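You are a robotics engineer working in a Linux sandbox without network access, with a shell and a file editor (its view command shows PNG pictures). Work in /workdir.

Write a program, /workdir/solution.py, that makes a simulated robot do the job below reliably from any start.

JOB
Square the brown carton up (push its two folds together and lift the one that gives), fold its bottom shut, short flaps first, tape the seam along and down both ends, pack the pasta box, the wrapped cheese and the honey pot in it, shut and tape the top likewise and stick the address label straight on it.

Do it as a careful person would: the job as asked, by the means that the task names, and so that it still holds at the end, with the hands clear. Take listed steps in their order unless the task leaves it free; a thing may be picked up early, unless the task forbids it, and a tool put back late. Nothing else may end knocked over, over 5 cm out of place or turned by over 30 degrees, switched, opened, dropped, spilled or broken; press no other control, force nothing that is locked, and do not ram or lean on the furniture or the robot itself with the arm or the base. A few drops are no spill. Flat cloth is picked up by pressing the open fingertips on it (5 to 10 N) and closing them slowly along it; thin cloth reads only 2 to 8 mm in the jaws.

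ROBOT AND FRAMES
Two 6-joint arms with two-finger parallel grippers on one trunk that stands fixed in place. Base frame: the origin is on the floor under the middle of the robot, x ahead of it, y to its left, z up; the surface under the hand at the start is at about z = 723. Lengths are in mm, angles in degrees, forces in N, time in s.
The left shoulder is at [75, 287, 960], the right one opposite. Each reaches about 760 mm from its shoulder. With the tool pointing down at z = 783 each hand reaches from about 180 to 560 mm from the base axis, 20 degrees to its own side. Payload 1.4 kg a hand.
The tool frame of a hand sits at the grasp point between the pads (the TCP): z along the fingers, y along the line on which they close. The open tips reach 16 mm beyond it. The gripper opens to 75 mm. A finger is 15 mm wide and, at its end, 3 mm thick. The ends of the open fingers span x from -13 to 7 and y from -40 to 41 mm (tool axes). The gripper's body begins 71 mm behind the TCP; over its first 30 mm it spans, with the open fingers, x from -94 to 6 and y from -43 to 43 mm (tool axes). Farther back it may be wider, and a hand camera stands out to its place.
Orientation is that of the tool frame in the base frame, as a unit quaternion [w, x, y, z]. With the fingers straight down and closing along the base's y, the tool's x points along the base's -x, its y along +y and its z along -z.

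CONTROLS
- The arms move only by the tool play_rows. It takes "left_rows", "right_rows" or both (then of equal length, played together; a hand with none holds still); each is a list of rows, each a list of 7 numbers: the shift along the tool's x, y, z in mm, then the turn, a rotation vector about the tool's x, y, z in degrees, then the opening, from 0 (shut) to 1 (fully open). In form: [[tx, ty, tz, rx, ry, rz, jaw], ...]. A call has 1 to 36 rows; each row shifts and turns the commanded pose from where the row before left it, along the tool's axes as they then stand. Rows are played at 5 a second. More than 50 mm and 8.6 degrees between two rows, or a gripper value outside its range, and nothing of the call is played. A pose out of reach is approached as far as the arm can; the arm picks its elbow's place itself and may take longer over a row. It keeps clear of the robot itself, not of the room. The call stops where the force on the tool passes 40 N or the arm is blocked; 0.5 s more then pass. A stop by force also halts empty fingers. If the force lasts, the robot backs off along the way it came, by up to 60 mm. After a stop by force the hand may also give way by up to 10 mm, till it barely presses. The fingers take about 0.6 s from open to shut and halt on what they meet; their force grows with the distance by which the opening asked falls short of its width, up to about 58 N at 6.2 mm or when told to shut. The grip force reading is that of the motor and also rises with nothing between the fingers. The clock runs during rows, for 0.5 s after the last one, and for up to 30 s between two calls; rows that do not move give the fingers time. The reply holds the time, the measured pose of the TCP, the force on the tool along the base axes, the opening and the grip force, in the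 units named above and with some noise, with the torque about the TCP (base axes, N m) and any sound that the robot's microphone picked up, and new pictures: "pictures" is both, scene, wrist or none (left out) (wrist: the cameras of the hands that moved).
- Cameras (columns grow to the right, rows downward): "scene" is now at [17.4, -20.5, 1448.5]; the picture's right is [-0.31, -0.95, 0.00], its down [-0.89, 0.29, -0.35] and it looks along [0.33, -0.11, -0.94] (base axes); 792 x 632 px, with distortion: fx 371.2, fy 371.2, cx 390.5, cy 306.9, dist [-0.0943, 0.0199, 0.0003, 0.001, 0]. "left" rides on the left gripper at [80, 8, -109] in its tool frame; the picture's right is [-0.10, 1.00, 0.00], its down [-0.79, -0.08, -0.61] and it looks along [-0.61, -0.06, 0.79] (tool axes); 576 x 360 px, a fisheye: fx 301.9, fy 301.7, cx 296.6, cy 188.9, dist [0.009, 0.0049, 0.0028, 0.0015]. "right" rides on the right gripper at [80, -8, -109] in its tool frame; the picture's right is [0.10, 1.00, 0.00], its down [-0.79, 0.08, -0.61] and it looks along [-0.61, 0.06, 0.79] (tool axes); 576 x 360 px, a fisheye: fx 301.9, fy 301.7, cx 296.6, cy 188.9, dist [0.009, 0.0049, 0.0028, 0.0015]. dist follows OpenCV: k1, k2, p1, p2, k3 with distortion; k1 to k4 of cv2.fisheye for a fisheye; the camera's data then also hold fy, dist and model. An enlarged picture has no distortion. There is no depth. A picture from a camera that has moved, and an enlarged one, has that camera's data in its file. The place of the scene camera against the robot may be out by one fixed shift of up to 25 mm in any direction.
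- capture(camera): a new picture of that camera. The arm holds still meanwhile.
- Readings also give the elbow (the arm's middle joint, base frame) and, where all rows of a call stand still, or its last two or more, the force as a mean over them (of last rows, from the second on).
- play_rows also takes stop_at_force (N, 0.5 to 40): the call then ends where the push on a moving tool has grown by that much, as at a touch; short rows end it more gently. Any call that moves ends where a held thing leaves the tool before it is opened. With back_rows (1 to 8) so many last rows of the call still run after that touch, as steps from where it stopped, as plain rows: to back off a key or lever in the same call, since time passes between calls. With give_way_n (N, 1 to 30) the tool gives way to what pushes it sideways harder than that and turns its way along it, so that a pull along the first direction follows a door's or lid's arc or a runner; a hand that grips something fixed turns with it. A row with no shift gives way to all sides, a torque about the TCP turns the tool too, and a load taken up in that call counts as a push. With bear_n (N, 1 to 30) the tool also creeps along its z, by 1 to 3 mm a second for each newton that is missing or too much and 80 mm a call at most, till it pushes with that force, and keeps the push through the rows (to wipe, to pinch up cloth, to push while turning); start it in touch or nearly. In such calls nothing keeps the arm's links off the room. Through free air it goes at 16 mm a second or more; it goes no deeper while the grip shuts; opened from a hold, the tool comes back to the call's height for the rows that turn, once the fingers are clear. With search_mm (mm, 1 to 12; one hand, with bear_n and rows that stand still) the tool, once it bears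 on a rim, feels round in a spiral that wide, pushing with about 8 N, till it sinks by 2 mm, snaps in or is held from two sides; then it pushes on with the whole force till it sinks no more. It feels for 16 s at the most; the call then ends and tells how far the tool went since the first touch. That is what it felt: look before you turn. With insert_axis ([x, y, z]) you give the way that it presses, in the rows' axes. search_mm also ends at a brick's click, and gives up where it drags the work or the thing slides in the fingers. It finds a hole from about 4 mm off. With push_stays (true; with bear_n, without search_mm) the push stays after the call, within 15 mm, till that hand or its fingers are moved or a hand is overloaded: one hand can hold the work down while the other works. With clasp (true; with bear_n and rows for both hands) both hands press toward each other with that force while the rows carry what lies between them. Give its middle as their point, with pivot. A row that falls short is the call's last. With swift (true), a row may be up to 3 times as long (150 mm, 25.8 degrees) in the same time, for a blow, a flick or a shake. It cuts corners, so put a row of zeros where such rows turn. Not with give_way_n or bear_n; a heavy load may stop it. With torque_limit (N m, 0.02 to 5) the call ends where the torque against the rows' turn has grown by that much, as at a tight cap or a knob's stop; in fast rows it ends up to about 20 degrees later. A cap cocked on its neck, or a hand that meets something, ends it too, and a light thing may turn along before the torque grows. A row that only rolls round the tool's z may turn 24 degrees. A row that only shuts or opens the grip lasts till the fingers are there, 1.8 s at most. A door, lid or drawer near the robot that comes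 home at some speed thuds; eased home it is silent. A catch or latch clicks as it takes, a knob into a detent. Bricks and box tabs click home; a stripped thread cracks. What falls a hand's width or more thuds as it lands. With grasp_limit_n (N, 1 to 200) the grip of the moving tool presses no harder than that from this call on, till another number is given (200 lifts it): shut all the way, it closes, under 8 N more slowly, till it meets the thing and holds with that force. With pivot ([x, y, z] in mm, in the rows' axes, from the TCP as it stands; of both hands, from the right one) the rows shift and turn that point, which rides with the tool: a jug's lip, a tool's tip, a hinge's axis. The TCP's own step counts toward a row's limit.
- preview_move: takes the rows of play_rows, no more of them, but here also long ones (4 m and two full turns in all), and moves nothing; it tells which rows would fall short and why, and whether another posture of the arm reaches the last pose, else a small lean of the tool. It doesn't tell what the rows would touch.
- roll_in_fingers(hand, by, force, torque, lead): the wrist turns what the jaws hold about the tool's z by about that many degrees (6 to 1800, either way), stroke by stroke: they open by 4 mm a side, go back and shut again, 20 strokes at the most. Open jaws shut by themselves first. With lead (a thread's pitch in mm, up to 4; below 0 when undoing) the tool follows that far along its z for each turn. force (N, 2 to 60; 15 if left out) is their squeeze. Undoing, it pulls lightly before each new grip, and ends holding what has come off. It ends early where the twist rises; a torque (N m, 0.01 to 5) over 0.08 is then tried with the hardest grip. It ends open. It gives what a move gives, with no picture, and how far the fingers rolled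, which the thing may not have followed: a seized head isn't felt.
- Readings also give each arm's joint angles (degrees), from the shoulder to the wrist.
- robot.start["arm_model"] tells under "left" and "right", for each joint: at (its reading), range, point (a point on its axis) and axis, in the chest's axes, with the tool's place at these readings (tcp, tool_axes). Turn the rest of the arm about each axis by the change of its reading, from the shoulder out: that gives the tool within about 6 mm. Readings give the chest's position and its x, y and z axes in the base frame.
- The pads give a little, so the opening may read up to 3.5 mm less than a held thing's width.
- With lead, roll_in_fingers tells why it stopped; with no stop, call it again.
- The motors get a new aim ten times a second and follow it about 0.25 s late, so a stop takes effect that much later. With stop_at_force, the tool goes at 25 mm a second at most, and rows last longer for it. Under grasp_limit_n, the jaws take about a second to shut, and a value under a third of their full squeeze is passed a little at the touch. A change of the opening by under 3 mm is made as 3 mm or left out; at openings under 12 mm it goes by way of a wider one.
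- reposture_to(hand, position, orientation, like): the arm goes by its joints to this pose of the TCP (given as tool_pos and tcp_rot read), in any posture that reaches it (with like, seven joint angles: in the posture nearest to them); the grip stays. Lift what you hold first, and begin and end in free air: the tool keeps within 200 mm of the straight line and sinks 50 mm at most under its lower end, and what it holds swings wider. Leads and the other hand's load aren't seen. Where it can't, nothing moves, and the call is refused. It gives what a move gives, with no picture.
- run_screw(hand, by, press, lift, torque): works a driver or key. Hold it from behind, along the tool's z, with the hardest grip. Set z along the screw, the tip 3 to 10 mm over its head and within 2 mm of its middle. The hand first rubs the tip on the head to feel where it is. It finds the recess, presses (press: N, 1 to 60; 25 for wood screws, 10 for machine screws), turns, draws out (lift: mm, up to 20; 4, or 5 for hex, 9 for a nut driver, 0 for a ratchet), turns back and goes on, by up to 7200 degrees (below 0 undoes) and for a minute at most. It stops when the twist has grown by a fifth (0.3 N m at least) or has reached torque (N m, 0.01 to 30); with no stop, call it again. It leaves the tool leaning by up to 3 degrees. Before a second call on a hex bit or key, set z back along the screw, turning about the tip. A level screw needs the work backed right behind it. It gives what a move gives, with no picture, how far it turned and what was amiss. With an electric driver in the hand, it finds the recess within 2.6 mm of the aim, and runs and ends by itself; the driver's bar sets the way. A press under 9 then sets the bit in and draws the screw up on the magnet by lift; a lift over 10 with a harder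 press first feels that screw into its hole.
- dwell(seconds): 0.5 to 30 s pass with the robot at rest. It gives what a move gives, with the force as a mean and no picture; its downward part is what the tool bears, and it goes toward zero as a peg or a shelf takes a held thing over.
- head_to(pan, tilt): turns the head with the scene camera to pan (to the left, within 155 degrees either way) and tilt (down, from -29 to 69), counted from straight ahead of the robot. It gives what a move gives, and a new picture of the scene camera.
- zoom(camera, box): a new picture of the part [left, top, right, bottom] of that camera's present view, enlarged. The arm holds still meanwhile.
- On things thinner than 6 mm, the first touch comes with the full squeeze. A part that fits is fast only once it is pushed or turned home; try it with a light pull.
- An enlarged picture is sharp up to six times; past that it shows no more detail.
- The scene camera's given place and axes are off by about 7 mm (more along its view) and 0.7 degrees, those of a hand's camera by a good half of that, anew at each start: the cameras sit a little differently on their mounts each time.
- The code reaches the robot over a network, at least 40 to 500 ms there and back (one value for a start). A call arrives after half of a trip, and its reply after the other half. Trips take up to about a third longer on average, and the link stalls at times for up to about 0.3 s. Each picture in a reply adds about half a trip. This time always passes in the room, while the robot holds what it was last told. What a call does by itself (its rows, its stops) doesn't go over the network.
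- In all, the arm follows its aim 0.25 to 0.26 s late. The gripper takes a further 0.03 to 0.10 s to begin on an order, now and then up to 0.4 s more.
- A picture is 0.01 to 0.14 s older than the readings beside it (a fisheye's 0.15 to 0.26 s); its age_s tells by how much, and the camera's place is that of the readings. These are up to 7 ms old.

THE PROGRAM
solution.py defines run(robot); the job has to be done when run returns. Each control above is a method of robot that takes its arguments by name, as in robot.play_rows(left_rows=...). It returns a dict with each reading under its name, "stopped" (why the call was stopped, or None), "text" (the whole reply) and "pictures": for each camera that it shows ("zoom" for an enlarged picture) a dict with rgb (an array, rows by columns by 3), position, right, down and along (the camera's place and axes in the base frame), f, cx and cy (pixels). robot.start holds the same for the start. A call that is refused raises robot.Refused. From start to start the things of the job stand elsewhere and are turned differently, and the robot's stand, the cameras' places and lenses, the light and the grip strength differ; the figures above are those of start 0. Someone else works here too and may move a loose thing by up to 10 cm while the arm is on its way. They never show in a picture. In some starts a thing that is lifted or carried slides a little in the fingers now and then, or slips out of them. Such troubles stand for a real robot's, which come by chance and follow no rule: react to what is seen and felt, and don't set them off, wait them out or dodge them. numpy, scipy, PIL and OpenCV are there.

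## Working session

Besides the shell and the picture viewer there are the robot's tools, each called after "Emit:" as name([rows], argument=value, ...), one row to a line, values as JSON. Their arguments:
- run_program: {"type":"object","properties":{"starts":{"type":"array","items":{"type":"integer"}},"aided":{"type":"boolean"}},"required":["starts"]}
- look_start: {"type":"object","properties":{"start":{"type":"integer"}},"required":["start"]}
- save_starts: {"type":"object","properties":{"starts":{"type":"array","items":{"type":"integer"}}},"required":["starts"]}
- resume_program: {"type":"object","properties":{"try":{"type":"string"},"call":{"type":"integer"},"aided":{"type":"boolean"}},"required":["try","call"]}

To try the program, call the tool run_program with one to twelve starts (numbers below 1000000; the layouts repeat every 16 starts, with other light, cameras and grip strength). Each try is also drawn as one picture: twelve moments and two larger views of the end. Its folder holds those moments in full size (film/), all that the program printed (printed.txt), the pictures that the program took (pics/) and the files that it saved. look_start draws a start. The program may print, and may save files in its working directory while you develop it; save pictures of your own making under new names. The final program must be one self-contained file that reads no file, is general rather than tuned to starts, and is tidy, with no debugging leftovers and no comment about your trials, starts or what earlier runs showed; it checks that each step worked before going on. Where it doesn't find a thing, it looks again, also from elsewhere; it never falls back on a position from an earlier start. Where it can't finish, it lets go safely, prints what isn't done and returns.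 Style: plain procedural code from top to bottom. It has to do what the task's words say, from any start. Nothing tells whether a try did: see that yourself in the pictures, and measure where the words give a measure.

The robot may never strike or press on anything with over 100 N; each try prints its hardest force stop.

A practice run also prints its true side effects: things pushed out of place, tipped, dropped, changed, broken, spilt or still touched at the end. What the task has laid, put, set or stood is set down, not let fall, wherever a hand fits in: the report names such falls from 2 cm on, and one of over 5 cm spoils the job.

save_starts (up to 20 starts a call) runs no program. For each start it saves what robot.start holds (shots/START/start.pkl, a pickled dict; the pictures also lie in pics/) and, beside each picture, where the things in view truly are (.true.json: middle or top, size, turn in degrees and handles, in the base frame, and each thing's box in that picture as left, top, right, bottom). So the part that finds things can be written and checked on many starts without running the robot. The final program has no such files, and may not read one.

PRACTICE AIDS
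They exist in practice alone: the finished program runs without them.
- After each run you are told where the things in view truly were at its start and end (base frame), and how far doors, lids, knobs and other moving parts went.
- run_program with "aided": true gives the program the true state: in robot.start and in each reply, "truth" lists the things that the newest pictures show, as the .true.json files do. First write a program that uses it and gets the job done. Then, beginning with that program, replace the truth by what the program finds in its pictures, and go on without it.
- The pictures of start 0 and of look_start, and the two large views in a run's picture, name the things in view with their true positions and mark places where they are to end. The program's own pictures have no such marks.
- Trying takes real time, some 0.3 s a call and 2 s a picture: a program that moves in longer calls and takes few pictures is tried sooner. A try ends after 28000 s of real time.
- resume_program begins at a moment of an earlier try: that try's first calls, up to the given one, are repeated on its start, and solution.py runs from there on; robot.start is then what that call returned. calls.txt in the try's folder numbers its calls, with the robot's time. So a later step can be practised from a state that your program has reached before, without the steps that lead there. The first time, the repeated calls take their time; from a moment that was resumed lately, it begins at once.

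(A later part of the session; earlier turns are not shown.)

```bash
cd /workdir && cat src/c_seeing.py src/f_look.py
```

```text
# ---------------------------------------------------------------- pictures

def picture_from(data, hand=None):
    """A picture with its camera set where it truly is, its slopes, and the parts of the robot in its way."""
    eye, axes = vec(*data["position"]), np.column_stack([data["right"], data["down"], data["along"]])
    light = np.log(cv2.GaussianBlur(data["rgb"].astype(np.float32), (0, 0), 1.1) + 12)
    channels = np.dstack([light.mean(2), 2.5 * (light[..., 0] - light[..., 1]), 2 * (light[..., 1] - light[..., 2])])
    balls = {h: body_balls(h, read_joints(h), read_gap(h), loaded=False) for h in SIDE}
    picture = {"light": light, "slopes": [cv2.Sobel(channels, cv2.CV_32F, 1 - k, k, scale=1 / 8) for k in (0, 1)],
               "size": vec(*light.shape[1::-1]), "focal": vec(data["f"], data.get("fy", data["f"])),
               "centre": vec(data["cx"], data["cy"]), "dist": data.get("dist"), "fisheye": data.get("model") == "fisheye"}
    if hand is None:
        picture.update(eye=WORLD["scene"][0] @ eye + WORLD["scene"][1], axes=WORLD["scene"][0] @ axes)
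    else:
        place, tool = read_pose(hand)
        picture.update(hand=hand, joints=read_joints(hand), mount=(tool.T @ (eye - place), tool.T @ axes))
        picture["eye"], picture["axes"] = hand_camera(picture, ARM[hand]["errors"])
        balls[hand] = balls[hand][3:]
    return {**picture, "robot": np.vstack(list(balls.values()))}


def hand_camera(picture, errors):
    """Place and axes of a hand's camera; the last six errors are those of its mount."""
    place, tool = true_pose(picture["hand"], picture["joints"], errors)
    return place + tool @ (picture["mount"][0] + errors[11:14]), tool @ turn(errors[14:17]) @ picture["mount"][1]


def project(picture, points):
    seen = (points - picture["eye"]) @ picture["axes"]
    flat, k = seen[..., :2], picture["dist"]
    if picture["fisheye"]:
        radius = norm(flat)[..., None] + 1e-9
        angle = np.arctan2(radius, seen[..., 2:])
        flat = flat / radius * angle * np.polyval([*k[::-1], 1], angle ** 2)
    else:
        flat = flat / np.maximum(seen[..., 2:], 1)
        if k is not None and len(k):
            flat = flat * np.polyval([k[1], k[0], 1], (flat ** 2).sum(-1, keepdims=True))
    return picture["centre"] + picture["focal"] * flat


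def scene_picture(place, half):
    """An enlarged picture from the scene camera that reaches `half` mm to either side of a place."""
    whole = WORLD["view"]
    reach = np.minimum(half * whole["focal"][0] / ((place - whole["eye"]) @ whole["axes"][:, 2]), whole["size"] / 2 - 1)
    middle = np.clip(project(whole, place), reach, whole["size"] - reach)
    box = [int(v) for v in (*(middle - reach), *(middle + reach))]
    return picture_from(call("zoom", camera="scene", box=box)["pictures"]["zoom"])


def hand_picture(hand):
    return picture_from(call("capture", camera=hand)["pictures"][hand], hand)


def in_view(picture, points, solids):
    """Which points are in the picture, and behind neither the solids nor the robot."""
    pixels, rays = project(picture, points), points - picture["eye"]
    seen = (pixels > 3).all(1) & (pixels < picture["size"] - 4).all(1) & (rays @ picture["axes"][:, 2] > 10)
    for middle, axes, half in solids:
        start, step, half = (picture["eye"] - middle) @ axes, rays @ axes + 1e-9, np.maximum(half - 0.8, 0.05)
        a, b = (-half - start) / step, (half - start) / step
        enter, leave = np.minimum(a, b).max(1), np.maximum(a, b).min(1)
        seen &= (enter >= leave) | (enter > 1 - 2 / norm(rays)) | (leave < 0)
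    to_balls, length = picture["robot"][:, :3] - picture["eye"], norm(rays)[:, None]
    along = rays / length @ to_balls.T
    nearest = np.clip(along, 0, length)
    return seen & ((to_balls ** 2).sum(1) - 2 * nearest * along + nearest ** 2 > (picture["robot"][:, 3] + 3) ** 2).all(1)


def normals_in(picture, points, tangents):
    """The pixels of edge points, and the edges' normals there."""
    pixels = project(picture, points)
    run = project(picture, points + tangents) - pixels
    return pixels, run[:, ::-1] * (1, -1) / (norm(run)[:, None] + 1e-9)


def clearness(slope):
    slope = np.maximum(slope, 0)
    return slope ** 2 / (slope ** 2 + 0.02 ** 2)


def edge_peaks(picture, pixels, normals, reach, count):
    """Offsets (px) and clearness of the clearest edges along the normals through the pixels."""
    steps, tangents = np.arange(-reach - 1, reach + 2), normals[:, ::-1] * (-1, 1)
    spots = pixels[:, None] + normals[:, None] * steps[:, None]
    gx, gy = (np.mean([cv2.remap(slope, (spots + side * tangents[:, None]).astype(np.float32), None, cv2.INTER_LINEAR)
                       for side in (-3, 0, 3)], 0) for slope in picture["slopes"])
    across, along = (norm(gx * d[:, 0, None, None] + gy * d[:, 1, None, None]) for d in (normals, tangents))
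    before, here, after = across[:, :-2], across[:, 1:-1], across[:, 2:]
    height = np.where((here > before) & (here >= after), here - 1.5 * along[:, 1:-1], 0)
    offset = np.clip(steps[1:-1] + 0.5 * (before - after) / np.minimum(before - 2 * here + after, -1e-9), -reach, reach)
    best = np.argsort(-height, 1)[:, :count]
    return np.take_along_axis(offset, best, 1), clearness(np.take_along_axis(height, best, 1))


def fit(picture, model, guess, spread, tries=150):
    """Finds the values, within about `spread` of the guess, that lay a model's edges on those in the picture.

    model(values) gives edge points, their tangents and the solids that may hide them. The result holds
    the values, their covariance, the count of points in view and the share of these that met an edge.
    """
    dice, eye = np.random.default_rng(0), np.eye(len(guess))
    found = np.zeros(len(guess))
    for stage, (widest, starts) in enumerate(((70, tries), (25, tries // 2), (6, 8), (4, 8))):
        values = guess + found * spread
        points, tangents, solids = model(values)
        seen = in_view(picture, points, solids)
        if seen.sum() < 8:
            return {"values": values, "covariance": np.diag(spread ** 2), "count": 0, "share": 0.0}
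        pixels, normals = normals_in(picture, points[seen], tangents[seen])
        gain = np.column_stack([((project(picture, model(values + 0.01 * spread * e)[0][seen]) - pixels) * normals).sum(1)
                                for e in eye]) / 0.01
        reach = int(np.clip(2.2 * np.percentile(norm(gain), 75), 4, widest))
        offsets, clear = edge_peaks(picture, pixels, normals, reach, 7 if stage < 2 else 3)
        squares = (gain[:, :, None] * gain[:, None, :]).reshape(len(gain), -1)
        trials = dice.normal(size=(starts, len(guess)))
        trials *= (1, dice.random(trials.shape) < 0.3, 0.05, 0.03)[stage]
        trials[0] = 0
        for blur in ((7, 7, 5, 5, 3.5, 3.5, 2.5, 2.5, 1.8, 1.8), (4, 3, 2.5, 2.5, 1.8, 1.8), (2.5, 1.8, 1.3, 1.3, 1.3))[min(stage, 2)]:
            weights = clear * np.exp(-0.5 * ((offsets - (trials @ gain.T)[..., None]) / blur) ** 2)
            targets, weights = offsets[np.arange(len(gain)), weights.argmax(2)], weights.max(2)
            best = (weights.sum(1) - ((trials + found) ** 2).sum(1)).argmax()
            firmness = (weights @ squares).reshape(-1, *eye.shape) / blur ** 2 + 2 * eye
            trials = np.linalg.solve(firmness, ((weights * targets) @ gain / blur ** 2 - 2 * found)[..., None])[..., 0]
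        found = found + trials[best]
    return {"values": guess + found * spread, "covariance": np.linalg.inv(firmness[best]) * np.outer(spread, spread),
            "count": int(seen.sum()), "share": float(weights[best].mean())}


def edge_maps(picture, slack):
    """For eight directions, how clear an edge runs that way within `slack` pixels of each pixel."""
    gx, gy = picture["slopes"]
    xx, xy, yy = (cv2.blur((a * b).sum(2), (3, 3)) for a, b in ((gx, gx), (gx, gy), (gy, gy)))
    maps = []
    for angle in np.arange(8) * 22.5:
        across = np.maximum(xx * cos(angle) ** 2 + xy * sin(2 * angle) + yy * sin(angle) ** 2, 0)
        clear = clearness(np.sqrt(across) - 2.5 * np.sqrt(np.maximum(xx + yy - across, 0))).astype(np.float32)
        maps.append(cv2.GaussianBlur(cv2.dilate(clear, np.ones((slack + 1,) * 2)), (0, 0), 0.4 * slack + 0.3))
    return np.array(maps)


def direction_of(normals):
    return np.round(heading(normals.T) / 22.5).astype(int) % 8


def pixel_values(picture, layers, layer, points):
    """The values of the given layers at the points' pixels; NaN outside the picture."""
    pixels = project(picture, points) + 0.5
    inside = ((pixels > 0) & (pixels < picture["size"])).all(-1)
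    pixels = (pixels * inside[..., None]).astype(int)
    return np.where(inside, layers[layer, pixels[..., 1], pixels[..., 0]], np.nan)


def mean_seen(values, unseen):
    return np.nan_to_num(values, nan=unseen).mean(-1)


def colour_contrast(picture, colour, inside, outside):
    """How far, from 0 to 1, the points inside have more of a colour than those outside."""
    layer = (picture["light"] @ colour)[None]
    more = pixel_values(picture, layer, 0, inside) - pixel_values(picture, layer, 0, outside)
    return mean_seen(np.clip(more, -0.5, 1), 0)


def redness(picture, points):
    return pixel_values(picture, (picture["light"] @ (X - Y))[None], 0, points)


def search(picture, model, middle, reach, yaws, step, paint=None, count=4):
    """The places and turns, within `reach` of the middle, at which a model suits the picture best.

    model(x, y, yaw) gives edges as for fit, and paint(x, y, yaw) what colour_contrast takes.
    """
    xs, ys = (np.arange(-(r // step), r // step + 1) * step for r in np.broadcast_to(reach, 2))
    shifts = np.array([(x, y, 0) for x in xs for y in ys], float)[:, None]
    maps = edge_maps(picture, int(step * picture["focal"][0] / norm(vec(*middle[:2], MAT_Z) - picture["eye"])) + 1)
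    scores = []
    for yaw in yaws:
        points, tangents, solids = model(*middle[:2], yaw)
        seen = in_view({**picture, "robot": picture["robot"][:0], "centre": picture["centre"] + 5e3,
                        "size": picture["size"] + 1e4}, points, solids)
        points, tangents = points[seen], tangents[seen]
        direction = direction_of(normals_in(picture, points, tangents)[1])
        scores.append(mean_seen(pixel_values(picture, maps, direction, points + shifts), 0.1))
        if paint:
            colour, inside, outside = paint(*middle[:2], yaw)
            scores[-1] += 0.4 * colour_contrast(picture, colour, inside + shifts, outside + shifts)
    scores, spots = np.array(scores), []
    for _ in range(count):
        k, i = np.unravel_index(scores.argmax(), scores.shape)
        spots.append(vec(*(middle[:2] + shifts[i, 0, :2]), yaws[k]))
        scores[np.ix_(np.abs(np.array(yaws) - yaws[k]) < 12, norm(shifts[:, 0] - shifts[i, 0]) < 3.5 * step)] = -9
    return spots


# ---------------------------------------------------------------- shapes

def lines(ends, spacing=9):
    """Points and tangents spread along lines."""
    points, tangents = [], []
    for a, b in np.array(ends, float):
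        count = max(1, round(norm(b - a) / spacing))
        points += [a + (b - a) * (k + 0.5) / count for k in range(count)]
        tangents += [unit(b - a)] * count
    return np.array(points), np.array(tangents)


def rectangle(a, b, z, x=0):
    corners = [(x - a, -b, z), (x + a, -b, z), (x + a, b, z), (x - a, b, z)]
    return list(zip(corners, corners[1:] + corners[:1]))


def circle(x, y, z, radius, count=24):
    corners = [(x + radius * cos(a), y + radius * sin(a), z) for a in np.arange(count) * 360 / count]
    return list(zip(corners, corners[1:] + corners[:1]))


def post(x, y, low, high, radius):
    """Solids that together come close to an upright cylinder."""
    return [(vec(x, y, (low + high) / 2), turn(Z * a), vec(0.96 * radius, 0.28 * radius, (high - low) / 2)) for a in range(0, 180, 30)]


def cuboid(a, b, height):
    return rectangle(a, b, 0) + rectangle(a, b, height) + [((x, y, 0), (x, y, height)) for x in (-a, a) for y in (-b, b)]


def shape(edges, solids, colour, inside, outside, spacing=9):
    return {"edges": lines(edges, spacing), "solids": solids, "colour": vec(*colour),
            "inside": np.array(inside, float), "outside": np.array(outside, float)}


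def ring(a, b, z, x=0, y=0):
    """Twelve points round a rectangle."""
    return [(x + a * i, y + b * j, z) for i in (-1, -0.33, 0.33, 1) for j in (-1, -0.33, 0.33, 1) if max(abs(i), abs(j)) == 1]


def flat_carton_edges():
    edges = [((-50, -202, 10), (50, -202, 10)), ((-50, 202, 5), (50, 202, 5))]
    for s in (-1, 1):
        edges += [((s * 133.3, -197, 13), (s * 133.3, 37, 13)), ((s * 129.3, 44, 12), (s * 129.3, 198, 7.5)),
                  ((s * 53, -198, 13), (s * 130, -198, 13)), ((s * 50, 199, 7), (s * 126, 199, 7)),
                  ((s * 55, 37, 13), (s * 130, 37, 13)), ((s * 52, 43, 12), (s * 126, 43, 12))]
    return edges


ROLL, ROLLER, ROLLER_RADIUS = vec(129, 27, 29), vec(235, -34, 29), 12.0
SHAPES = {
    "mat": shape(rectangle(175, 225, 0), [], (-4, 4, 0), ring(165, 215, 0), ring(185, 235, 0), 10),
    "flat carton": shape(flat_carton_edges(), [block((-137, -208, -2), (137, 208, 5))], (4, -4, 0),
                         ring(120, 190, 12), ring(145, 215, 0), 10),
    "pasta box": shape(cuboid(55, 26, 60), [block((-55, -26, 0), (55, 26, 60))], (-1.3, 0, 1.3),
                       ring(44, 17, 60), ring(85, 65, 30), 6),
    "wrapped cheese": shape(rectangle(33, 18, 40) + rectangle(48.5, 23.5, 38.5), [block((-47, -22, 0), (47, 22, 38))],
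                            (1.7, -1.7, 0), ring(24, 13, 40), ring(42, 21.5, 40), 6),
    "honey pot": shape(circle(0, 0, 63, 25) + circle(0, 0, 53, 25) + circle(0, 0, 2, 25), post(0, 0, 0, 63, 25),
                       (1, 1, -2), ring(13, 13, 63)[::2] + ring(13, 13, 25)[::2], ring(55, 55, 30), 6),
    "tape gun": shape(circle(*ROLL[:2], 56, 37.5) + circle(*ROLL[:2], 56, 54) + circle(*ROLL[:2], 59, 14.5, 10)
                      + circle(*ROLLER[:2], 56, ROLLER_RADIUS, 10)
                      + [((-58, y, z), (60, y, z)) for y, z in ((-10, 43), (9.3, 15))],
                      [block((-61, -9, 16), (65, 9, 42)), block((200, -44, 3), (246, -5, 54))] + post(*ROLL[:2], 0, 55, 54),
                      (2.5, -2.5, 0), ring(19, 19, 55, *ROLL[:2])[::2] + ring(50, 4, 44)[::2],
                      ring(50, 50, 55, *ROLL[:2])[::2] + ring(70, 45, 29)[::2]),
    "label": shape(rectangle(57, 38, 75) + rectangle(59, 60, 74, 26)[:3],
                   [block((-33, -60, 0), (85, 60, 73)), block((-57, -38, 72), (-30, 38, 74))], (0.4, 0.4, 0.4), ring(36, 34, 75, 17), ring(45, 50, 75, 27), 7),
    "stuck label": shape(rectangle(57, 38, 0), [], (0, 0, 1.8), ring(52, 34, 0), ring(66, 43, 0), 6),
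}


def placed(name, place, axes):
    """The edge points, tangents and solids of a thing at a pose."""
    points, tangents = SHAPES[name]["edges"]
    solids = [(place + axes @ middle, axes @ own, half) for middle, own, half in SHAPES[name]["solids"]]
    return place + points @ axes.T, tangents @ axes.T, solids


def painted(name, place, axes):
    return SHAPES[name]["colour"], *(place + SHAPES[name][part] @ axes.T for part in ("inside", "outside"))


def likeness(thing):
    return thing["share"] * min(1, thing["count"] / 30) + 0.5 * thing["colour"]


def locate(picture, name, middle, reach, yaws, step=5, floor=TABLE_Z, behind=()):
    """Looks for a thing that stands near the middle; gives its place, its turn and how well it fits."""
    def pose(x, y, yaw):
        return vec(x, y, floor), turn(Z * yaw)

    def model(*values):
        points, tangents, solids = placed(name, *pose(*values))
        return points, tangents, solids + list(behind)

    found = []
    for spot in search(picture, lambda *v: placed(name, *pose(*v)), middle, reach, yaws, step, lambda *v: painted(name, *pose(*v))):
        result = fit(picture, lambda v: model(*v), spot, vec(step, step, 4 if len(yaws) > 1 else 0.5), 40)
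        place, axes = pose(*result["values"])
        found.append({"place": place, "axes": axes, "yaw": result["values"][2], "solids": placed(name, place, axes)[2],
                      "share": result["share"], "count": result["count"],
                      "colour": float(colour_contrast(picture, *painted(name, place, axes)))})
    return max(found, key=likeness)


# ---------------------------------------------------------------- finding things

# Where a thing is looked for first, from the middle of the mat, how far round there, and at which turns.
ZONES = {"pasta box": (vec(-30, 420, 0), vec(290, 240), np.arange(-90, 90, 6)),
         "wrapped cheese": (vec(-30, 420, 0), vec(290, 240), np.arange(-90, 90, 6)),
         "label": (vec(170, 330, 0), vec(200, 200), np.arange(-44, 45, 4)),
         "honey pot": (vec(-50, -440, 0), vec(220, 200), np.zeros(1)),
         "tape gun": (vec(-90, -320, 0), vec(150, 150), np.arange(-45, 46, 3))}


def turn_head(pan):
    if WORLD["pan"] != pan:
        WORLD["pan"], WORLD["view"] = pan, picture_from(call("head_to", pan=pan, tilt=58)["pictures"]["scene"])


def locate_again(picture, name, thing, reach):
    turns = thing["yaw"] + np.arange(-6, 7, 3) if len(ZONES[name][2]) > 1 else [0]
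    return locate(picture, name, thing["place"], reach, turns, 3, behind=carton_solids())


def close_picture(name, thing):
    points = placed(name, thing["place"], thing["axes"])[0]
    middle = (points.min(0) + points.max(0)) / 2
    return scene_picture(middle, norm(points - middle).max() + 60)


def find_thing(name):
    """Finds a thing with the scene camera. If in doubt, it looks farther round, with the head turned."""
    offset, reach, yaws = ZONES[name]
    middle, found = WORLD["mat"] + offset, []
    park()
    for pan, more in ((0, 0), (round(heading(middle) / 2), 100), (round(heading(middle)), 40)):
        turn_head(pan)
        rough = locate(scene_picture(middle, reach.max() + more + 110), name, middle, reach + more, yaws, 6)
        found.append(locate_again(close_picture(name, rough), name, rough, 9))
        if likeness(found[-1]) > 0.8:
            break
    turn_head(0)
    thing = max(found, key=lambda one: likeness(one) + 0.1 * (one is found[0]))
    #D seen_thing(name, thing, len(found))
    if likeness(thing) < 0.55:
        raise Trouble(f"the {name} is not to be seen")
    WORLD["things"][name] = thing
    return thing


def confirmed(hand, name):
    """Looks at a thing with the camera of the hand over it; gives nothing if it may have been moved meanwhile.

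    That camera judges best where the thing lies to its right or left, so only this is taken over.
    If it fails twice at one place, the scene camera has found the thing there twice and is right.
    """
    thing, picture = WORLD["things"][name], hand_picture(hand)
    now = locate(picture, name, thing["place"], 15, [thing["yaw"]], 3, behind=carton_solids())
    #D e = placed(name, now['place'], now['axes']); save(name, picture, e[0], e[2]); refresh(); seen_thing(name, now, 0); print('     shift', now['place'] - thing['place'])
    if likeness(now) > 0.48 and now["share"] > 0.4 and norm(now["place"] - thing["place"]) < 14:
        sideways = picture["axes"][:, 0] * (1, 1, 0)
        return {**thing, "place": thing["place"] + sideways * np.clip(sideways @ (now["place"] - thing["place"]), -7, 7)}
    doubted, WORLD["doubted"] = WORLD.get("doubted", 0), thing["place"]
    return thing if norm(thing["place"] - doubted) < 4 else None


def survey():
    for name in ZONES:
        find_thing(name)


def look_at_flat(near):
    """The flat carton, looked for close to where it lay and, if it is not there, farther round."""
    for reach, swing, step in ((12, 6, 4), (130, 45, 7)):
        flat = locate(scene_picture(near["place"], 270 + reach), "flat carton", near["place"], reach,
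                      near["yaw"] + np.arange(-swing, swing + 1, 3), step, MAT_Z)
        #D print('  flat', flat['place'][:2], flat['yaw'], '%.2f %.2f' % (flat['share'], flat['colour']), flat['count'])
        if flat["share"] > 0.55:
            return flat
    raise Trouble("the flat carton is not to be seen")


def flipped(carton, place, yaw):
    """The carton standing with its other end up."""
    return carton_at(place, turn(Z * yaw), carton["lower"], carton["upper"], -carton["shear"])


def all_poses(carton):
    """The carton on each of its faces, at headings all round."""
    place, ends = carton["middle"], sorted((carton["upper"], carton["lower"]), key=sum, reverse=True)
    standing = [carton_at(place, turn(Z * yaw), *order) for order in (ends, ends[::-1]) for yaw in range(-25, 111, 45)]
    return standing + [carton_at(place, turn(Z * yaw) @ axes, *ends) for axes in (ON_SIDE, ON_END) for yaw in range(-135, 181, 45)]


def credit(picture, carton):
    """How well a fitted carton suits the picture: its edges are met, and the mat does not show where its boards are."""
    points = np.array([middle + axes @ (half * (i, j, 0)) for middle, axes, half in boards(carton).values() for i in (-0.5, 0.5) for j in (-0.5, 0.5)])
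    return carton["share"] * min(1, np.mean(redness(picture, points) > WORLD["least red"]) / 0.7)


def look_at_carton(guess=None, shear=2, flaps=5, or_else=(), anyhow=False):
    """Parks the hands and finds the carton; shear and flaps tell how far the guess may be off in these.

    It may also be as in one of the guesses `or_else`, and with `anyhow` it may have tumbled into any pose.
    """
    def best(picture, guesses, reach, swing):
        found = [locate_carton(picture, one, reach, swing, shear, flaps) for one in guesses]
        return max(({**carton, "share": credit(picture, carton)} for carton in found), key=lambda carton: carton["share"])

    guess = WORLD["carton"] = guess or WORLD["carton"]
    park()
    picture = scene_picture(guess["middle"], 290)
    near, far = best(picture, [guess], 30, 10), best(picture, [guess, *or_else], 120, 25)
    carton = far if far["share"] > near["share"] + 0.04 * (norm(near["middle"] - guess["middle"]) < 25) else near
    if carton["share"] < 0.5:
        poses = all_poses(guess) if anyhow else [moved(guess, guess["middle"], turn(Z * yaw)) for yaw in (0, -45, 45)]
        rough = best(scene_picture(guess["middle"], 480), poses, 240, 25)
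        picture = scene_picture(rough["middle"], 290)
        far = best(picture, [rough], 10, 5)
        carton = far if far["share"] > carton["share"] + 0.08 else carton
    #D seen_carton(picture, guess, carton, near, far, shear, flaps)
    if carton["share"] < 0.38:
        raise Trouble("the carton is not as it should be")
    WORLD["carton"] = carton
    return carton


def look_at_top():
    """Finds the carton with its flaps folded; they may lie shut or stand ajar."""
    return look_at_carton({**WORLD["carton"], "upper": SHUT}, flaps=0, or_else=[{**WORLD["carton"], "upper": AJAR}])


def track_carton(guess):
    """Finds the carton close to a guess with the hands where they are; if they hide it, the guess stands."""
    now = locate_carton(scene_picture(guess["middle"], 290), guess, 20, 5, 0.3, 0)
    #D print('  track', '%.2f' % now['share'], now['count'], now['middle'] - guess['middle'], yaw_of(now) - yaw_of(guess), '|', now['middle'].round(), round(yaw_of(now)), true_carton())
    WORLD["carton"] = now if now["count"] > 60 and now["share"] > 0.4 else guess
    return WORLD["carton"]


def check_place():
    """Makes sure that the carton has not left its place since it was found; the hands stay where they are."""
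    carton = WORLD["carton"]
    picture = scene_picture(carton["middle"], 290)
    now = locate_carton(picture, carton, 5, 0, 0.3, 2)
    #D print('  still', '%.2f' % now['share'], now['count'], now['middle'] - carton['middle'])
    if now["count"] > 50 and (now["share"] < 0.6 * carton["share"] or norm(now["middle"] - carton["middle"]) > 9):
        WORLD["carton"] = locate_carton(picture, carton, 120, 25, 0.3, 2)
        raise Trouble("the carton is no longer where it was found")
```

```bash
cd /workdir && cat src/a_geometry.py src/b_motion.py
```

```text
"""Squares up, shuts, tapes, packs and labels a carton with two arms.

Lengths are in mm, angles in degrees and forces in N. All places are in the frame in which the
scene camera and both arms are brought to agree at the start; it lies close to the base frame.
"""
import contextlib
import itertools
import re

import cv2
import numpy as np
from scipy.optimize import least_squares
from scipy.spatial.transform import Rotation

X, Y, Z = np.eye(3)
SIDE = {"left": 1, "right": -1}
OTHER = {"left": "right", "right": "left"}
TABLE_Z, MAT_Z = 720.0, 723.0


class Trouble(Exception):
    """A step did not go as it should."""


class Slip(Trouble):
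    """A held thing has left the fingers."""


# ---------------------------------------------------------------- geometry

def vec(*values):
    return np.array(values, float)


def norm(v):
    return np.linalg.norm(v, axis=-1)


def unit(v):
    return v / norm(v)


def sin(angle):
    return np.sin(np.radians(angle))


def cos(angle):
    return np.cos(np.radians(angle))


def heading(v):
    return np.degrees(np.arctan2(v[1], v[0]))


def wrapped(angle, period=360):
    return (angle + period / 2) % period - period / 2


def turn(vector):
    """The rotation matrix of a rotation vector."""
    return cv2.Rodrigues(np.radians(vector))[0]


def turn_of(matrix):
    """The rotation vector of a rotation matrix."""
    return np.degrees(Rotation.from_matrix(matrix).as_rotvec())


def frame(z, y):
    """Axes with the given z, and with y as near as it can be to the given one."""
    z = unit(z)
    y = unit(y - z * (z @ y))
    return np.column_stack([np.cross(y, z), y, z])


def pointing(hand, pitch=0, roll=0, spin=0, yaw=0):
    """Tool axes: from straight down, pitched ahead, rolled to the middle and spun about the fingers."""
    s = SIDE[hand]
    return turn(Z * yaw) @ turn(-X * s * roll) @ turn(-Y * pitch) @ frame(-Z, Y) @ turn(-Z * s * spin)


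def block(low, high):
    """An upright solid between two corners. A solid is its middle, its axes and its half sizes."""
    low, high = vec(*low), vec(*high)
    return (low + high) / 2, np.eye(3), (high - low) / 2


def gap_to_solids(balls, solids):
    middle, axes, half = (np.array(part) for part in zip(*solids))
    beyond = np.abs((balls[None, :, :3] - middle[:, None]) @ axes) - half[:, None]
    return (norm(np.maximum(beyond, 0)) + np.minimum(beyond.max(2), 0) - balls[:, 3]).min()


def gap_to_balls(a, b):
    return (norm(a[:, None, :3] - b[None, :, :3]) - a[:, None, 3] - b[None, :, 3]).min()


def carried(balls, place, axes):
    """Balls (x, y, z, radius) that are given in a frame of their own, set at its place."""
    return np.column_stack([place + balls[:, :3] @ axes.T, balls[:, 3]])


# ---------------------------------------------------------------- the arms

LOWEST = vec(-148, -88, 2, -88, 2, -118)
HIGHEST = vec(173, 118, 175, 88, 178, 118)
STIFFNESS = vec(300, 200, 210, 12.5, 12.9, 9.7)  # N m per radian
ROOT = {hand: vec(60, 300 * s, 960) for hand, s in SIDE.items()}
SHOULDER, UPPER_ARM, FOREARM, WRIST, BEND = 20.0, 264.0, 252.2, 74.0, 13.76
WRIST_TO_TCP = vec(44, 0, 166.6)
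TCP, TIP = vec(0, 0, 0), vec(-1, 0, 16)
JAW_SPAN = 75.0
HEAD = block((-120, -110, 0), (110, 110, 1550))
OWN_BODY = [block((-200, -445, 0), (160, 445, 862))] + [block((0, y - 62, 0), (122, y + 62, 1010)) for y in (-300, 300)]


def chain(hand, q):
    """For joint angles q: the TCP, the tool's axes, a point on each joint's axis, and these axes."""
    s = SIDE[hand]
    out = vec(cos(q[0]), -s * sin(q[0]), 0)
    across = vec(-out[1], out[0], 0)
    pitch = q[1] + q[2] + q[3]
    upper, fore, last, fifth = (sin(a) * out + cos(a) * Z for a in (q[1], q[1] + q[2] - BEND, pitch, pitch - 90))
    shoulder = ROOT[hand] + SHOULDER * out
    elbow = shoulder + UPPER_ARM * upper
    knuckle = elbow + FOREARM * fore
    wrist = knuckle + WRIST * last
    z = sin(q[4]) * last - s * cos(q[4]) * across
    side = sin(q[4]) * across + s * cos(q[4]) * last
    axes = np.column_stack([-fifth * cos(q[5]) - s * side * sin(q[5]), side * cos(q[5]) - s * fifth * sin(q[5]), z])
    points = np.array([ROOT[hand], shoulder, elbow, knuckle, wrist, wrist])
    return wrist + axes @ WRIST_TO_TCP, axes, points, np.array([-s * Z, across, across, across, s * fifth, -s * z])


def joints_for(hand, place, axes):
    """The joint angles, elbow up, for a pose of the TCP."""
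    s = SIDE[hand]
    wrist = place - axes @ WRIST_TO_TCP - ROOT[hand]
    bearing = heading(wrist)
    out = vec(cos(bearing), sin(bearing), 0)
    z = axes[:, 2]
    pitch = wrapped(heading((z[2], z @ out)) - 135) + 135
    fifth = sin(pitch) * Z - cos(pitch) * out
    ahead, up = norm(wrist[:2]) - SHOULDER - WRIST * sin(pitch), wrist[2] - WRIST * cos(pitch)
    stretch = (ahead ** 2 + up ** 2 - UPPER_ARM ** 2 - FOREARM ** 2) / (2 * UPPER_ARM * FOREARM)
    elbow = np.degrees(np.arccos(np.clip(stretch, -1, 1)))
    shoulder = heading((up, ahead)) - heading((UPPER_ARM + FOREARM * cos(elbow), FOREARM * sin(elbow)))
    swing = np.degrees(np.arcsin(np.clip(z[1] * out[0] - z[0] * out[1], -1, 1)))
    spin = heading((-fifth @ axes[:, 0], fifth @ axes[:, 1]))
    return vec(-s * bearing, shoulder, elbow + BEND, pitch - shoulder - elbow - BEND, 90 + s * swing, -s * spin)


def levers(hand, q, at):
    """How far the tool's point `at` goes for a radian of each joint."""
    place, axes, points, joint_axes = chain(hand, q)
    return np.cross(joint_axes, place + axes @ at - points)


def spare(hand, q):
    """About how many degrees are left to the joints' limits, to full stretch and to the robot's own body."""
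    place, axes, points, _ = chain(hand, q)
    balls = np.vstack([carried(hand_balls(hand, 40), place, axes), np.column_stack([points[3:5], (45, 36)])])
    ahead = (points[4] - points[0]) @ unit(points[1] - points[0])
    return min((q - LOWEST).min(), (HIGHEST - q).min(), q[2] - BEND - 12, q[1] + 45, ahead / 4 - 10, gap_to_solids(balls, OWN_BODY) / 2 - 2)


def hand_balls(hand, jaw):
    """Balls that fill the hand, in its own frame; the first three are its camera."""
    s = SIDE[hand]
    balls = [(85, 8 * s, -122, 22), (45, 4 * s, -128, 8), (10, 2 * s, -130, 8), (-44, 0, -135, 31), (-78, 0, -110, 18)]
    balls += [(x, y, -86, 20) for x in (-76, -44, -12) for y in (-25, 25)]
    balls += [(x, y, -77, 8) for x in (-88, -58, -28, 0) for y in (-37, 37)]
    finger = ((-1, 1, 10, 6), (-4, 3, -4, 8), (-4, 6, -22, 10), (-22, 6, -28, 10), (-6, 10, -44, 13),
              (-36, 10, -46, 13), (-6, 13, -62, 14), (-42, 13, -64, 14), (-80, 13, -66, 14))
    return np.array(balls + [(x, k * (jaw / 2 + y), z, r) for x, y, z, r in finger for k in (-1, 1)], float)


def arm_balls(hand, q):
    """Balls that fill the arm's links."""
    _, _, points, axes = chain(hand, q)
    _, shoulder, elbow, knuckle, wrist, _ = points
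    fifth = SIDE[hand] * axes[4]
    bulge = elbow + 60 * turn(axes[1] * (q[1] + q[2] - 90)) @ Z
    balls = [(*p, 42) for p in np.linspace(shoulder, elbow, 6)[1:]] + [(*p, 36) for p in np.linspace(bulge, knuckle, 7)]
    return np.array(balls + [(*knuckle, 45), (*(knuckle + wrist) / 2 + 35 * fifth, 38), (*wrist + 50 * fifth, 38), (*wrist, 36)])


# ---------------------------------------------------------------- moving

LINK = {"robot": None, "reading": None, "heard": []}
WORLD = {"scene": (np.eye(3), np.zeros(3)), "mat": vec(420, 0, MAT_Z), "carton": None, "things": {}, "homes": {}, "placed": [], "fallen": set(),
         "pan": None, "laid": np.inf}
ARM = {hand: {} for hand in SIDE}
MOST_LEAD = 108.0


def call(name, **arguments):
    """Uses one of the robot's controls, and keeps its readings and what it heard."""
    try:
        reply = getattr(LINK["robot"], name)(**arguments)
    except LINK["robot"].Refused as refusal:
        raise Trouble(f"{name} was refused: {refusal}")
    if "left_tool_pos" in reply:
        LINK["reading"] = reply
    for line in reply["text"].splitlines():
        if line.startswith("heard:"):
            LINK["heard"] += [sound.strip() for sound in line[6:].split(",")]
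    return reply


def read_pose(hand):
    w, x, y, z = LINK["reading"][hand + "_tcp_rot"]
    return vec(*LINK["reading"][hand + "_tool_pos"]), Rotation.from_quat([x, y, z, w]).as_matrix()


def read_joints(hand):
    return joints_for(hand, *read_pose(hand))


def read_gap(hand):
    return LINK["reading"][hand + "_finger_gap"]


def true_pose(hand, q, errors=None):
    """Where the tool is when the joints read q. Errors: six of the joints, then shift and tilt of the root."""
    errors = ARM[hand]["errors"] if errors is None else errors
    place, axes = chain(hand, q + errors[:6])[:2]
    tilt = turn(vec(*errors[9:11], 0))
    return ROOT[hand] + errors[6:9] + tilt @ (place - ROOT[hand]), tilt @ axes


def pose_of(hand):
    return true_pose(hand, read_joints(hand))


def where(hand, at=TIP):
    place, axes = pose_of(hand)
    return place + axes @ at


def way(place, axes, jaw=None, at=TIP, push=np.zeros(3)):
    """A way point: the tool's point `at` is at the place and pushes with a force; the jaws' gap is in mm."""
    return {"place": place, "axes": axes, "jaw": jaw, "at": at, "push": push}


def shifted(point, shift=np.zeros(3), **changes):
    return {**point, "place": point["place"] + shift, **changes}


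def aim(hand, shift=np.zeros(3), **changes):
    """The way point that the hand was last sent to, with changes."""
    return shifted(ARM[hand]["aim"], shift, **changes)


def joints_at(hand, point):
    """What the joints read at a way point."""
    errors = ARM[hand]["errors"]
    untilt = turn(vec(*errors[9:11], 0)).T
    place = point["place"] - point["axes"] @ point["at"] - ROOT[hand] - errors[6:9]
    return joints_for(hand, ROOT[hand] + untilt @ place, untilt @ point["axes"]) - errors[:6]


def way_at(hand, q, jaw, at=TIP):
    place, axes = true_pose(hand, q)
    return way(place + axes @ at, axes, jaw, at)


def led_joints(hand, point):
    """The joint angles that bring the soft arm to a way point: they lead by what each joint bears, as far as the robot allows."""
    q, load = joints_at(hand, point), ARM[hand]["load"]
    torque = levers(hand, q, point["at"]) @ point["push"]
    if load:
        torque += levers(hand, q, load["middle"]) @ Z * load["weight"]
    give = torque / 1000 / STIFFNESS
    return q + np.degrees(give) * MOST_LEAD / max(norm(give @ levers(hand, q, TCP)), MOST_LEAD)


def command_for(hand, point):
    """The joint angles to ask for; where the wrist is at a limit, the point keeps its place and the tool leans."""
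    wanted = led_joints(hand, point) + ARM[hand]["trim"]
    q = np.clip(wanted, LOWEST + 0.7, HIGHEST - 0.7)
    lever = levers(hand, q, point["at"])
    q[:3] += np.linalg.lstsq(lever[:3].T, (wanted - q) @ lever, rcond=0.05)[0]
    return q


def take_over(hand):
    """Goes on from where the hand is, as the robot does at the start and after a stop."""
    arm = ARM[hand]
    arm.update(sent=read_pose(hand), aim=way_at(hand, read_joints(hand), arm["aim"]["jaw"], arm["aim"]["at"]), adrift=True)


def fall_short(hand, mm, deg):
    """Goes on from the nearest pose in reach, as the robot does; it lies by so much from the pose asked for."""
    place, axes = ARM[hand]["sent"]
    near_place, near_axes = chain(hand, read_joints(hand) + command_for(hand, aim(hand)) - joints_at(hand, aim(hand)))[:2]
    ARM[hand].update(sent=(place + mm * unit(near_place - place), axes @ turn(deg * unit(turn_of(axes.T @ near_axes)))), adrift=True)


def fall_in(hand):
    """Rows are relative, so after a stop the robot's aim is known only roughly. This sets it anew, where the robot allows."""
    place, axes = ARM[hand]["sent"]
    with contextlib.suppress(Trouble):
        call("reposture_to", hand=hand, position=place.tolist(), orientation=np.roll(Rotation.from_matrix(axes).as_quat(), 1).tolist(),
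             like=LINK["reading"][hand + "_joint angles"])
        ARM[hand]["adrift"] = False


def rows_for(paths):
    """Rows for lists of way points. Each comes with the number of its point and the poses that it asks for."""
    poses = {hand: ARM[hand]["sent"] for hand in paths}
    for index, points in enumerate(zip(*paths.values())):
        goals = {hand: chain(hand, command_for(hand, point))[:2] for hand, point in zip(paths, points)}
        steps = {hand: (goals[hand][0] - place, turn_of(axes.T @ goals[hand][1])) for hand, (place, axes) in poses.items()}
        parts = int(max(max(norm(shift) / 48, norm(twist) / 8.3) for shift, twist in steps.values())) + 1
        for _ in range(parts):
            row = {}
            for (hand, (shift, twist)), point in zip(steps.items(), points):
                place, axes = poses[hand]
                row[hand] = [*map(float, axes.T @ shift / parts), *map(float, twist / parts), float(np.clip(point["jaw"] / JAW_SPAN, 0, 1))]
                poses = {**poses, hand: (place + shift / parts, axes @ turn(twist / parts))}
            yield row, index, poses


def play(paths, rest=0, **options):
    """Plays lists of way points, one a row, for one hand or both, and waits for `rest` seconds.

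    It passes over a point that is just out of reach, and goes on if a thing has only shifted in the fingers.
    """
    paths = {hand: points + points[-1:] * round(5 * rest) for hand, points in paths.items()}
    while all(paths.values()):
        rows = list(itertools.islice(rows_for(paths), 36))
        reply = call("play_rows", **{hand + "_rows": [row[hand] for row, _, _ in rows] for hand in paths}, **options)
        loose = re.search(r"row (\d+) \((left|right) hand\): the held thing left", reply["text"])
        short = re.findall(r"(left|right) hand out of reach, [^:]*: row (\d+) .*?short by ([\d.]+) mm and ([\d.]+)", reply["text"])
        _, done, poses = rows[min(int(loose[1] if loose else short[0][1] if short else 36), len(rows)) - 1]
        for hand in paths:
            ARM[hand].update(sent=poses[hand], aim=paths[hand][done])
            if reply["stopped"]:
                take_over(hand)
        for hand, _, mm, deg in [] if reply["stopped"] else short:
            fall_short(hand, float(mm), float(deg))
        if loose:
            wait(1.5)
            if read_gap(loose[2]) < 0.3:
                raise Slip(f"the {loose[2]} hand has lost its hold")
        elif reply["stopped"] or any(float(one[2]) > 20 for one in short):
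            raise Trouble(reply["stopped"] or "a pose was out of reach")
        for hand in paths:
            ARM[hand]["aim"] = paths[hand][done]
        passed = not loose and bool(short or len(rows) < 36)
        paths = {hand: points[done + passed:] for hand, points in paths.items()}


def move(paths, mm=20, deg=5, **options):
    """Moves one hand or both straight through their way points, by at most mm and deg a row."""
    last = {hand: ARM[hand]["aim"] for hand in paths}
    fine = {hand: [] for hand in paths}
    for together in zip(*paths.values()):
        legs = {}
        for hand, b in zip(paths, together):
            a = last[hand]
            a = shifted(a, a["axes"] @ (b["at"] - a["at"]), at=b["at"])
            last[hand] = b = {**b, "jaw": a["jaw"] if b["jaw"] is None else b["jaw"]}
            legs[hand] = a, b, turn_of(a["axes"].T @ b["axes"])
        count = max(max((norm(b["place"] - a["place"]) + 2 * norm(b["push"] - a["push"])) / mm, norm(twist) / deg)
                    for a, b, twist in legs.values())
        for t in np.linspace(0, 1, int(count + 2 - 1e-6) if count > 1 else 2)[1:]:
            for hand, (a, b, twist) in legs.items():
                blend = {key: a[key] + (b[key] - a[key]) * t for key in ("place", "jaw", "push")}
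                fine[hand].append({**b, **blend, "axes": a["axes"] @ turn(twist * t)})
    play(fine, **options)


def wait(seconds):
    while seconds > 0:
        call("dwell", seconds=float(np.clip(seconds, 0.5, 30)))
        seconds -= 30


def lag(hand):
    """How far a hand is from its aim."""
    return where(hand, aim(hand)["at"]) - aim(hand)["place"]


def settle(*hands, within=1.0):
    """Brings free hands to their aim: what the joints fall short by is added to the command."""
    for _ in range(4):
        if all(norm(lag(hand)) < within for hand in hands):
            return
        for hand in hands:
            short = joints_at(hand, aim(hand)) - read_joints(hand)
            ARM[hand]["trim"] = np.clip(ARM[hand]["trim"] + 0.8 * short, -6, 6)
        play({hand: [aim(hand)] for hand in hands}, rest=0.6)


def body_balls(hand, q, jaw, loaded=True):
    """Balls that fill the hand, what it holds and the arm."""
    own = [hand_balls(hand, jaw)] + ([ARM[hand]["load"]["balls"]] if loaded and ARM[hand]["load"] else [])
    return np.vstack([carried(np.vstack(own), *true_pose(hand, q)), arm_balls(hand, q)])


def surroundings(but=None):
    """The things beside the mat as solids; whatever stands behind the mat counts as one wall that leans back."""
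    x, y, _ = WORLD["mat"]
    solids = [block((near + back, -700, 0), (1200, left, top)) for back, top in ((0, 850), (30, 1000))
              for near, left in ((max(x + 180, 605), min(y, x - 410) + 10), (x + 180, y - 100))]
    return solids + [solid for name, thing in WORLD["things"].items() if name != but for solid in thing["solids"]]


def carton_solids():
    return list(boards(WORLD["carton"]).values()) if WORLD["carton"] else []


def obstacles():
    """All that a hand on its way keeps clear of. Till the things are found, the table counts as higher."""
    table = block((WORLD["mat"][0] - 185, -700, 0), (1200, 900, MAT_Z if WORLD["things"] else 800))
    return [table, HEAD] + surroundings() + carton_solids()


def ease(hand, points, solids=None):
    """How well the way points suit an arm: its spare degrees, or half its room (mm) if that is less."""
    least = np.inf
    for point in points:
        least = min(least, spare(hand, led_joints(hand, point)))
        if solids and least > -10:
            least = min(least, gap_to_solids(body_balls(hand, joints_at(hand, point), point["jaw"] or 0), solids) / 2)
    return least


def choose(choices, worth, enough=7):
    """The first of the choices that is worth enough, or else the best."""
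    best, most = None, -np.inf
    for choice in choices:
        value = worth(choice)
        if value > most:
            best, most = choice, value
        if most >= enough:
            break
    return best, most


def room_for(hand, jaw):
    """A function that tells how much room (mm) the arm has at given joint angles."""
    solids, other = obstacles(), OTHER[hand]
    other_arm = body_balls(other, read_joints(other), read_gap(other))

    def room(q):
        balls = body_balls(hand, q, jaw)
        return min(gap_to_solids(balls, solids), gap_to_balls(balls, other_arm) - 15, 20 + 4 * spare(hand, q))
    return room


def route(hand, corners, pace):
    """Joint angles, one set a row, that ease from corner to corner."""
    path = []
    for a, b in zip(corners, corners[1:]):
        poses = [chain(hand, q)[:2] for q in np.linspace(a, b, 5)]
        length = sum(max(norm(p1 - p0) / 36, norm(turn_of(r0.T @ r1)) / 6.5) for (p0, r0), (p1, r1) in zip(poses, poses[1:]))
        t = np.linspace(0, 1, int(1.25 * length / pace) + 3)[1:]
        path += list(a + np.outer(t - 0.3 * np.sin(2 * np.pi * t) / (2 * np.pi), b - a))
    return path


def travel(hand, point, rest=0.6):
    """Takes a hand through free air to a way point, round whatever stands between."""
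    jaw = aim(hand)["jaw"] if point["jaw"] is None else point["jaw"]
    start, end = (np.clip(joints_at(hand, p), LOWEST, HIGHEST) for p in (aim(hand), point))
    room = room_for(hand, max(jaw, read_gap(hand)))
    ends = [(chain(hand, q)[0], room(q)) for q in (start, end)]
    load = ARM[hand]["load"]

    def lack(q):
        place, axes = chain(hand, q)[:2]
        wanted = min(22, *(there - 3 + 0.15 * norm(place - end_place) for end_place, there in ends))
        lean = np.degrees(np.arccos(np.clip(axes[2] @ load["up"], -1, 1))) - 40 if load and "up" in load else 0
        return max(wanted - room(q), lean)

    dice = np.random.default_rng(0)
    best, least = None, np.inf
    for attempt in range(600):
        stops = np.linspace(start, end, 2 + (attempt > 0) + (attempt > 150))
        stops[1:-1] += dice.normal(size=stops[1:-1].shape) * min(6 + attempt / 5, 30)
        path = route(hand, stops, 0.65 if load else 1)
        worst = 0
        for k in dice.permutation(len(path)):
            worst = max(worst, lack(path[k]))
            if worst >= least:
                break
        if worst < least:
            best, least = path, worst
        if least <= 0:
            break
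    if least > 15:
        raise Trouble(f"the {hand} arm finds no way")
    ARM[hand]["trim"], middle = np.zeros(6), len(best) // 2
    path = [way_at(hand, q, jaw) for q in best[:-1]] + [{**point, "jaw": jaw}]
    if ARM[hand]["adrift"]:
        play({hand: path[:middle]})
        fall_in(hand)
        path = path[middle:]
    play({hand: path}, rest=rest)


def park(*hands):
    """Takes the hands out to the sides, clear of the scene camera's view."""
    for hand in hands or SIDE:
        point = way(vec(330, 520 * SIDE[hand], 1000), pointing(hand, 10, yaw=35 * SIDE[hand]))
        if norm(aim(hand)["place"] - point["place"]) > 60:
            travel(hand, point, rest=0)


def above(point, up):
    """A way point above another; close to the robot it lies a little ahead, too."""
    return shifted(point, up * Z + X * np.clip(380 - (point["place"] - point["axes"] @ point["at"])[0], 0, 25))


def put_back(hand):
    """Sets what a hand holds down where it was taken."""
    name, (origin, own) = ARM[hand]["load"]["name"], ARM[hand]["load"]["pose"]
    home = WORLD["homes"][name]
    lying = choose([way(home["place"] + ahead * X, home["axes"] @ own.T, 0, origin) for ahead in (0, 8, 16)], lambda point: ease(hand, [point]), -1)[0]
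    travel(hand, above(lying, 110))
    move({hand: [shifted(lying, 16 * Z)]}, mm=12, rest=0.6)
    if norm(lag(hand)) < 12:
        settle(hand, within=2)
    move({hand: [lying]}, mm=4)
    ARM[hand]["load"], WORLD["things"][name] = None, home
    WORLD["fallen"].discard(name)
    move({hand: [aim(hand)]}, rest=0.4)
    #D print('  down', off(hand), force(hand))
    move({hand: [aim(hand, jaw=min(read_gap(hand) + 33, JAW_SPAN))]}, rest=0.6)
    move({hand: [aim(hand, 50 * Z), above(aim(hand), 110)]}, mm=15)
```

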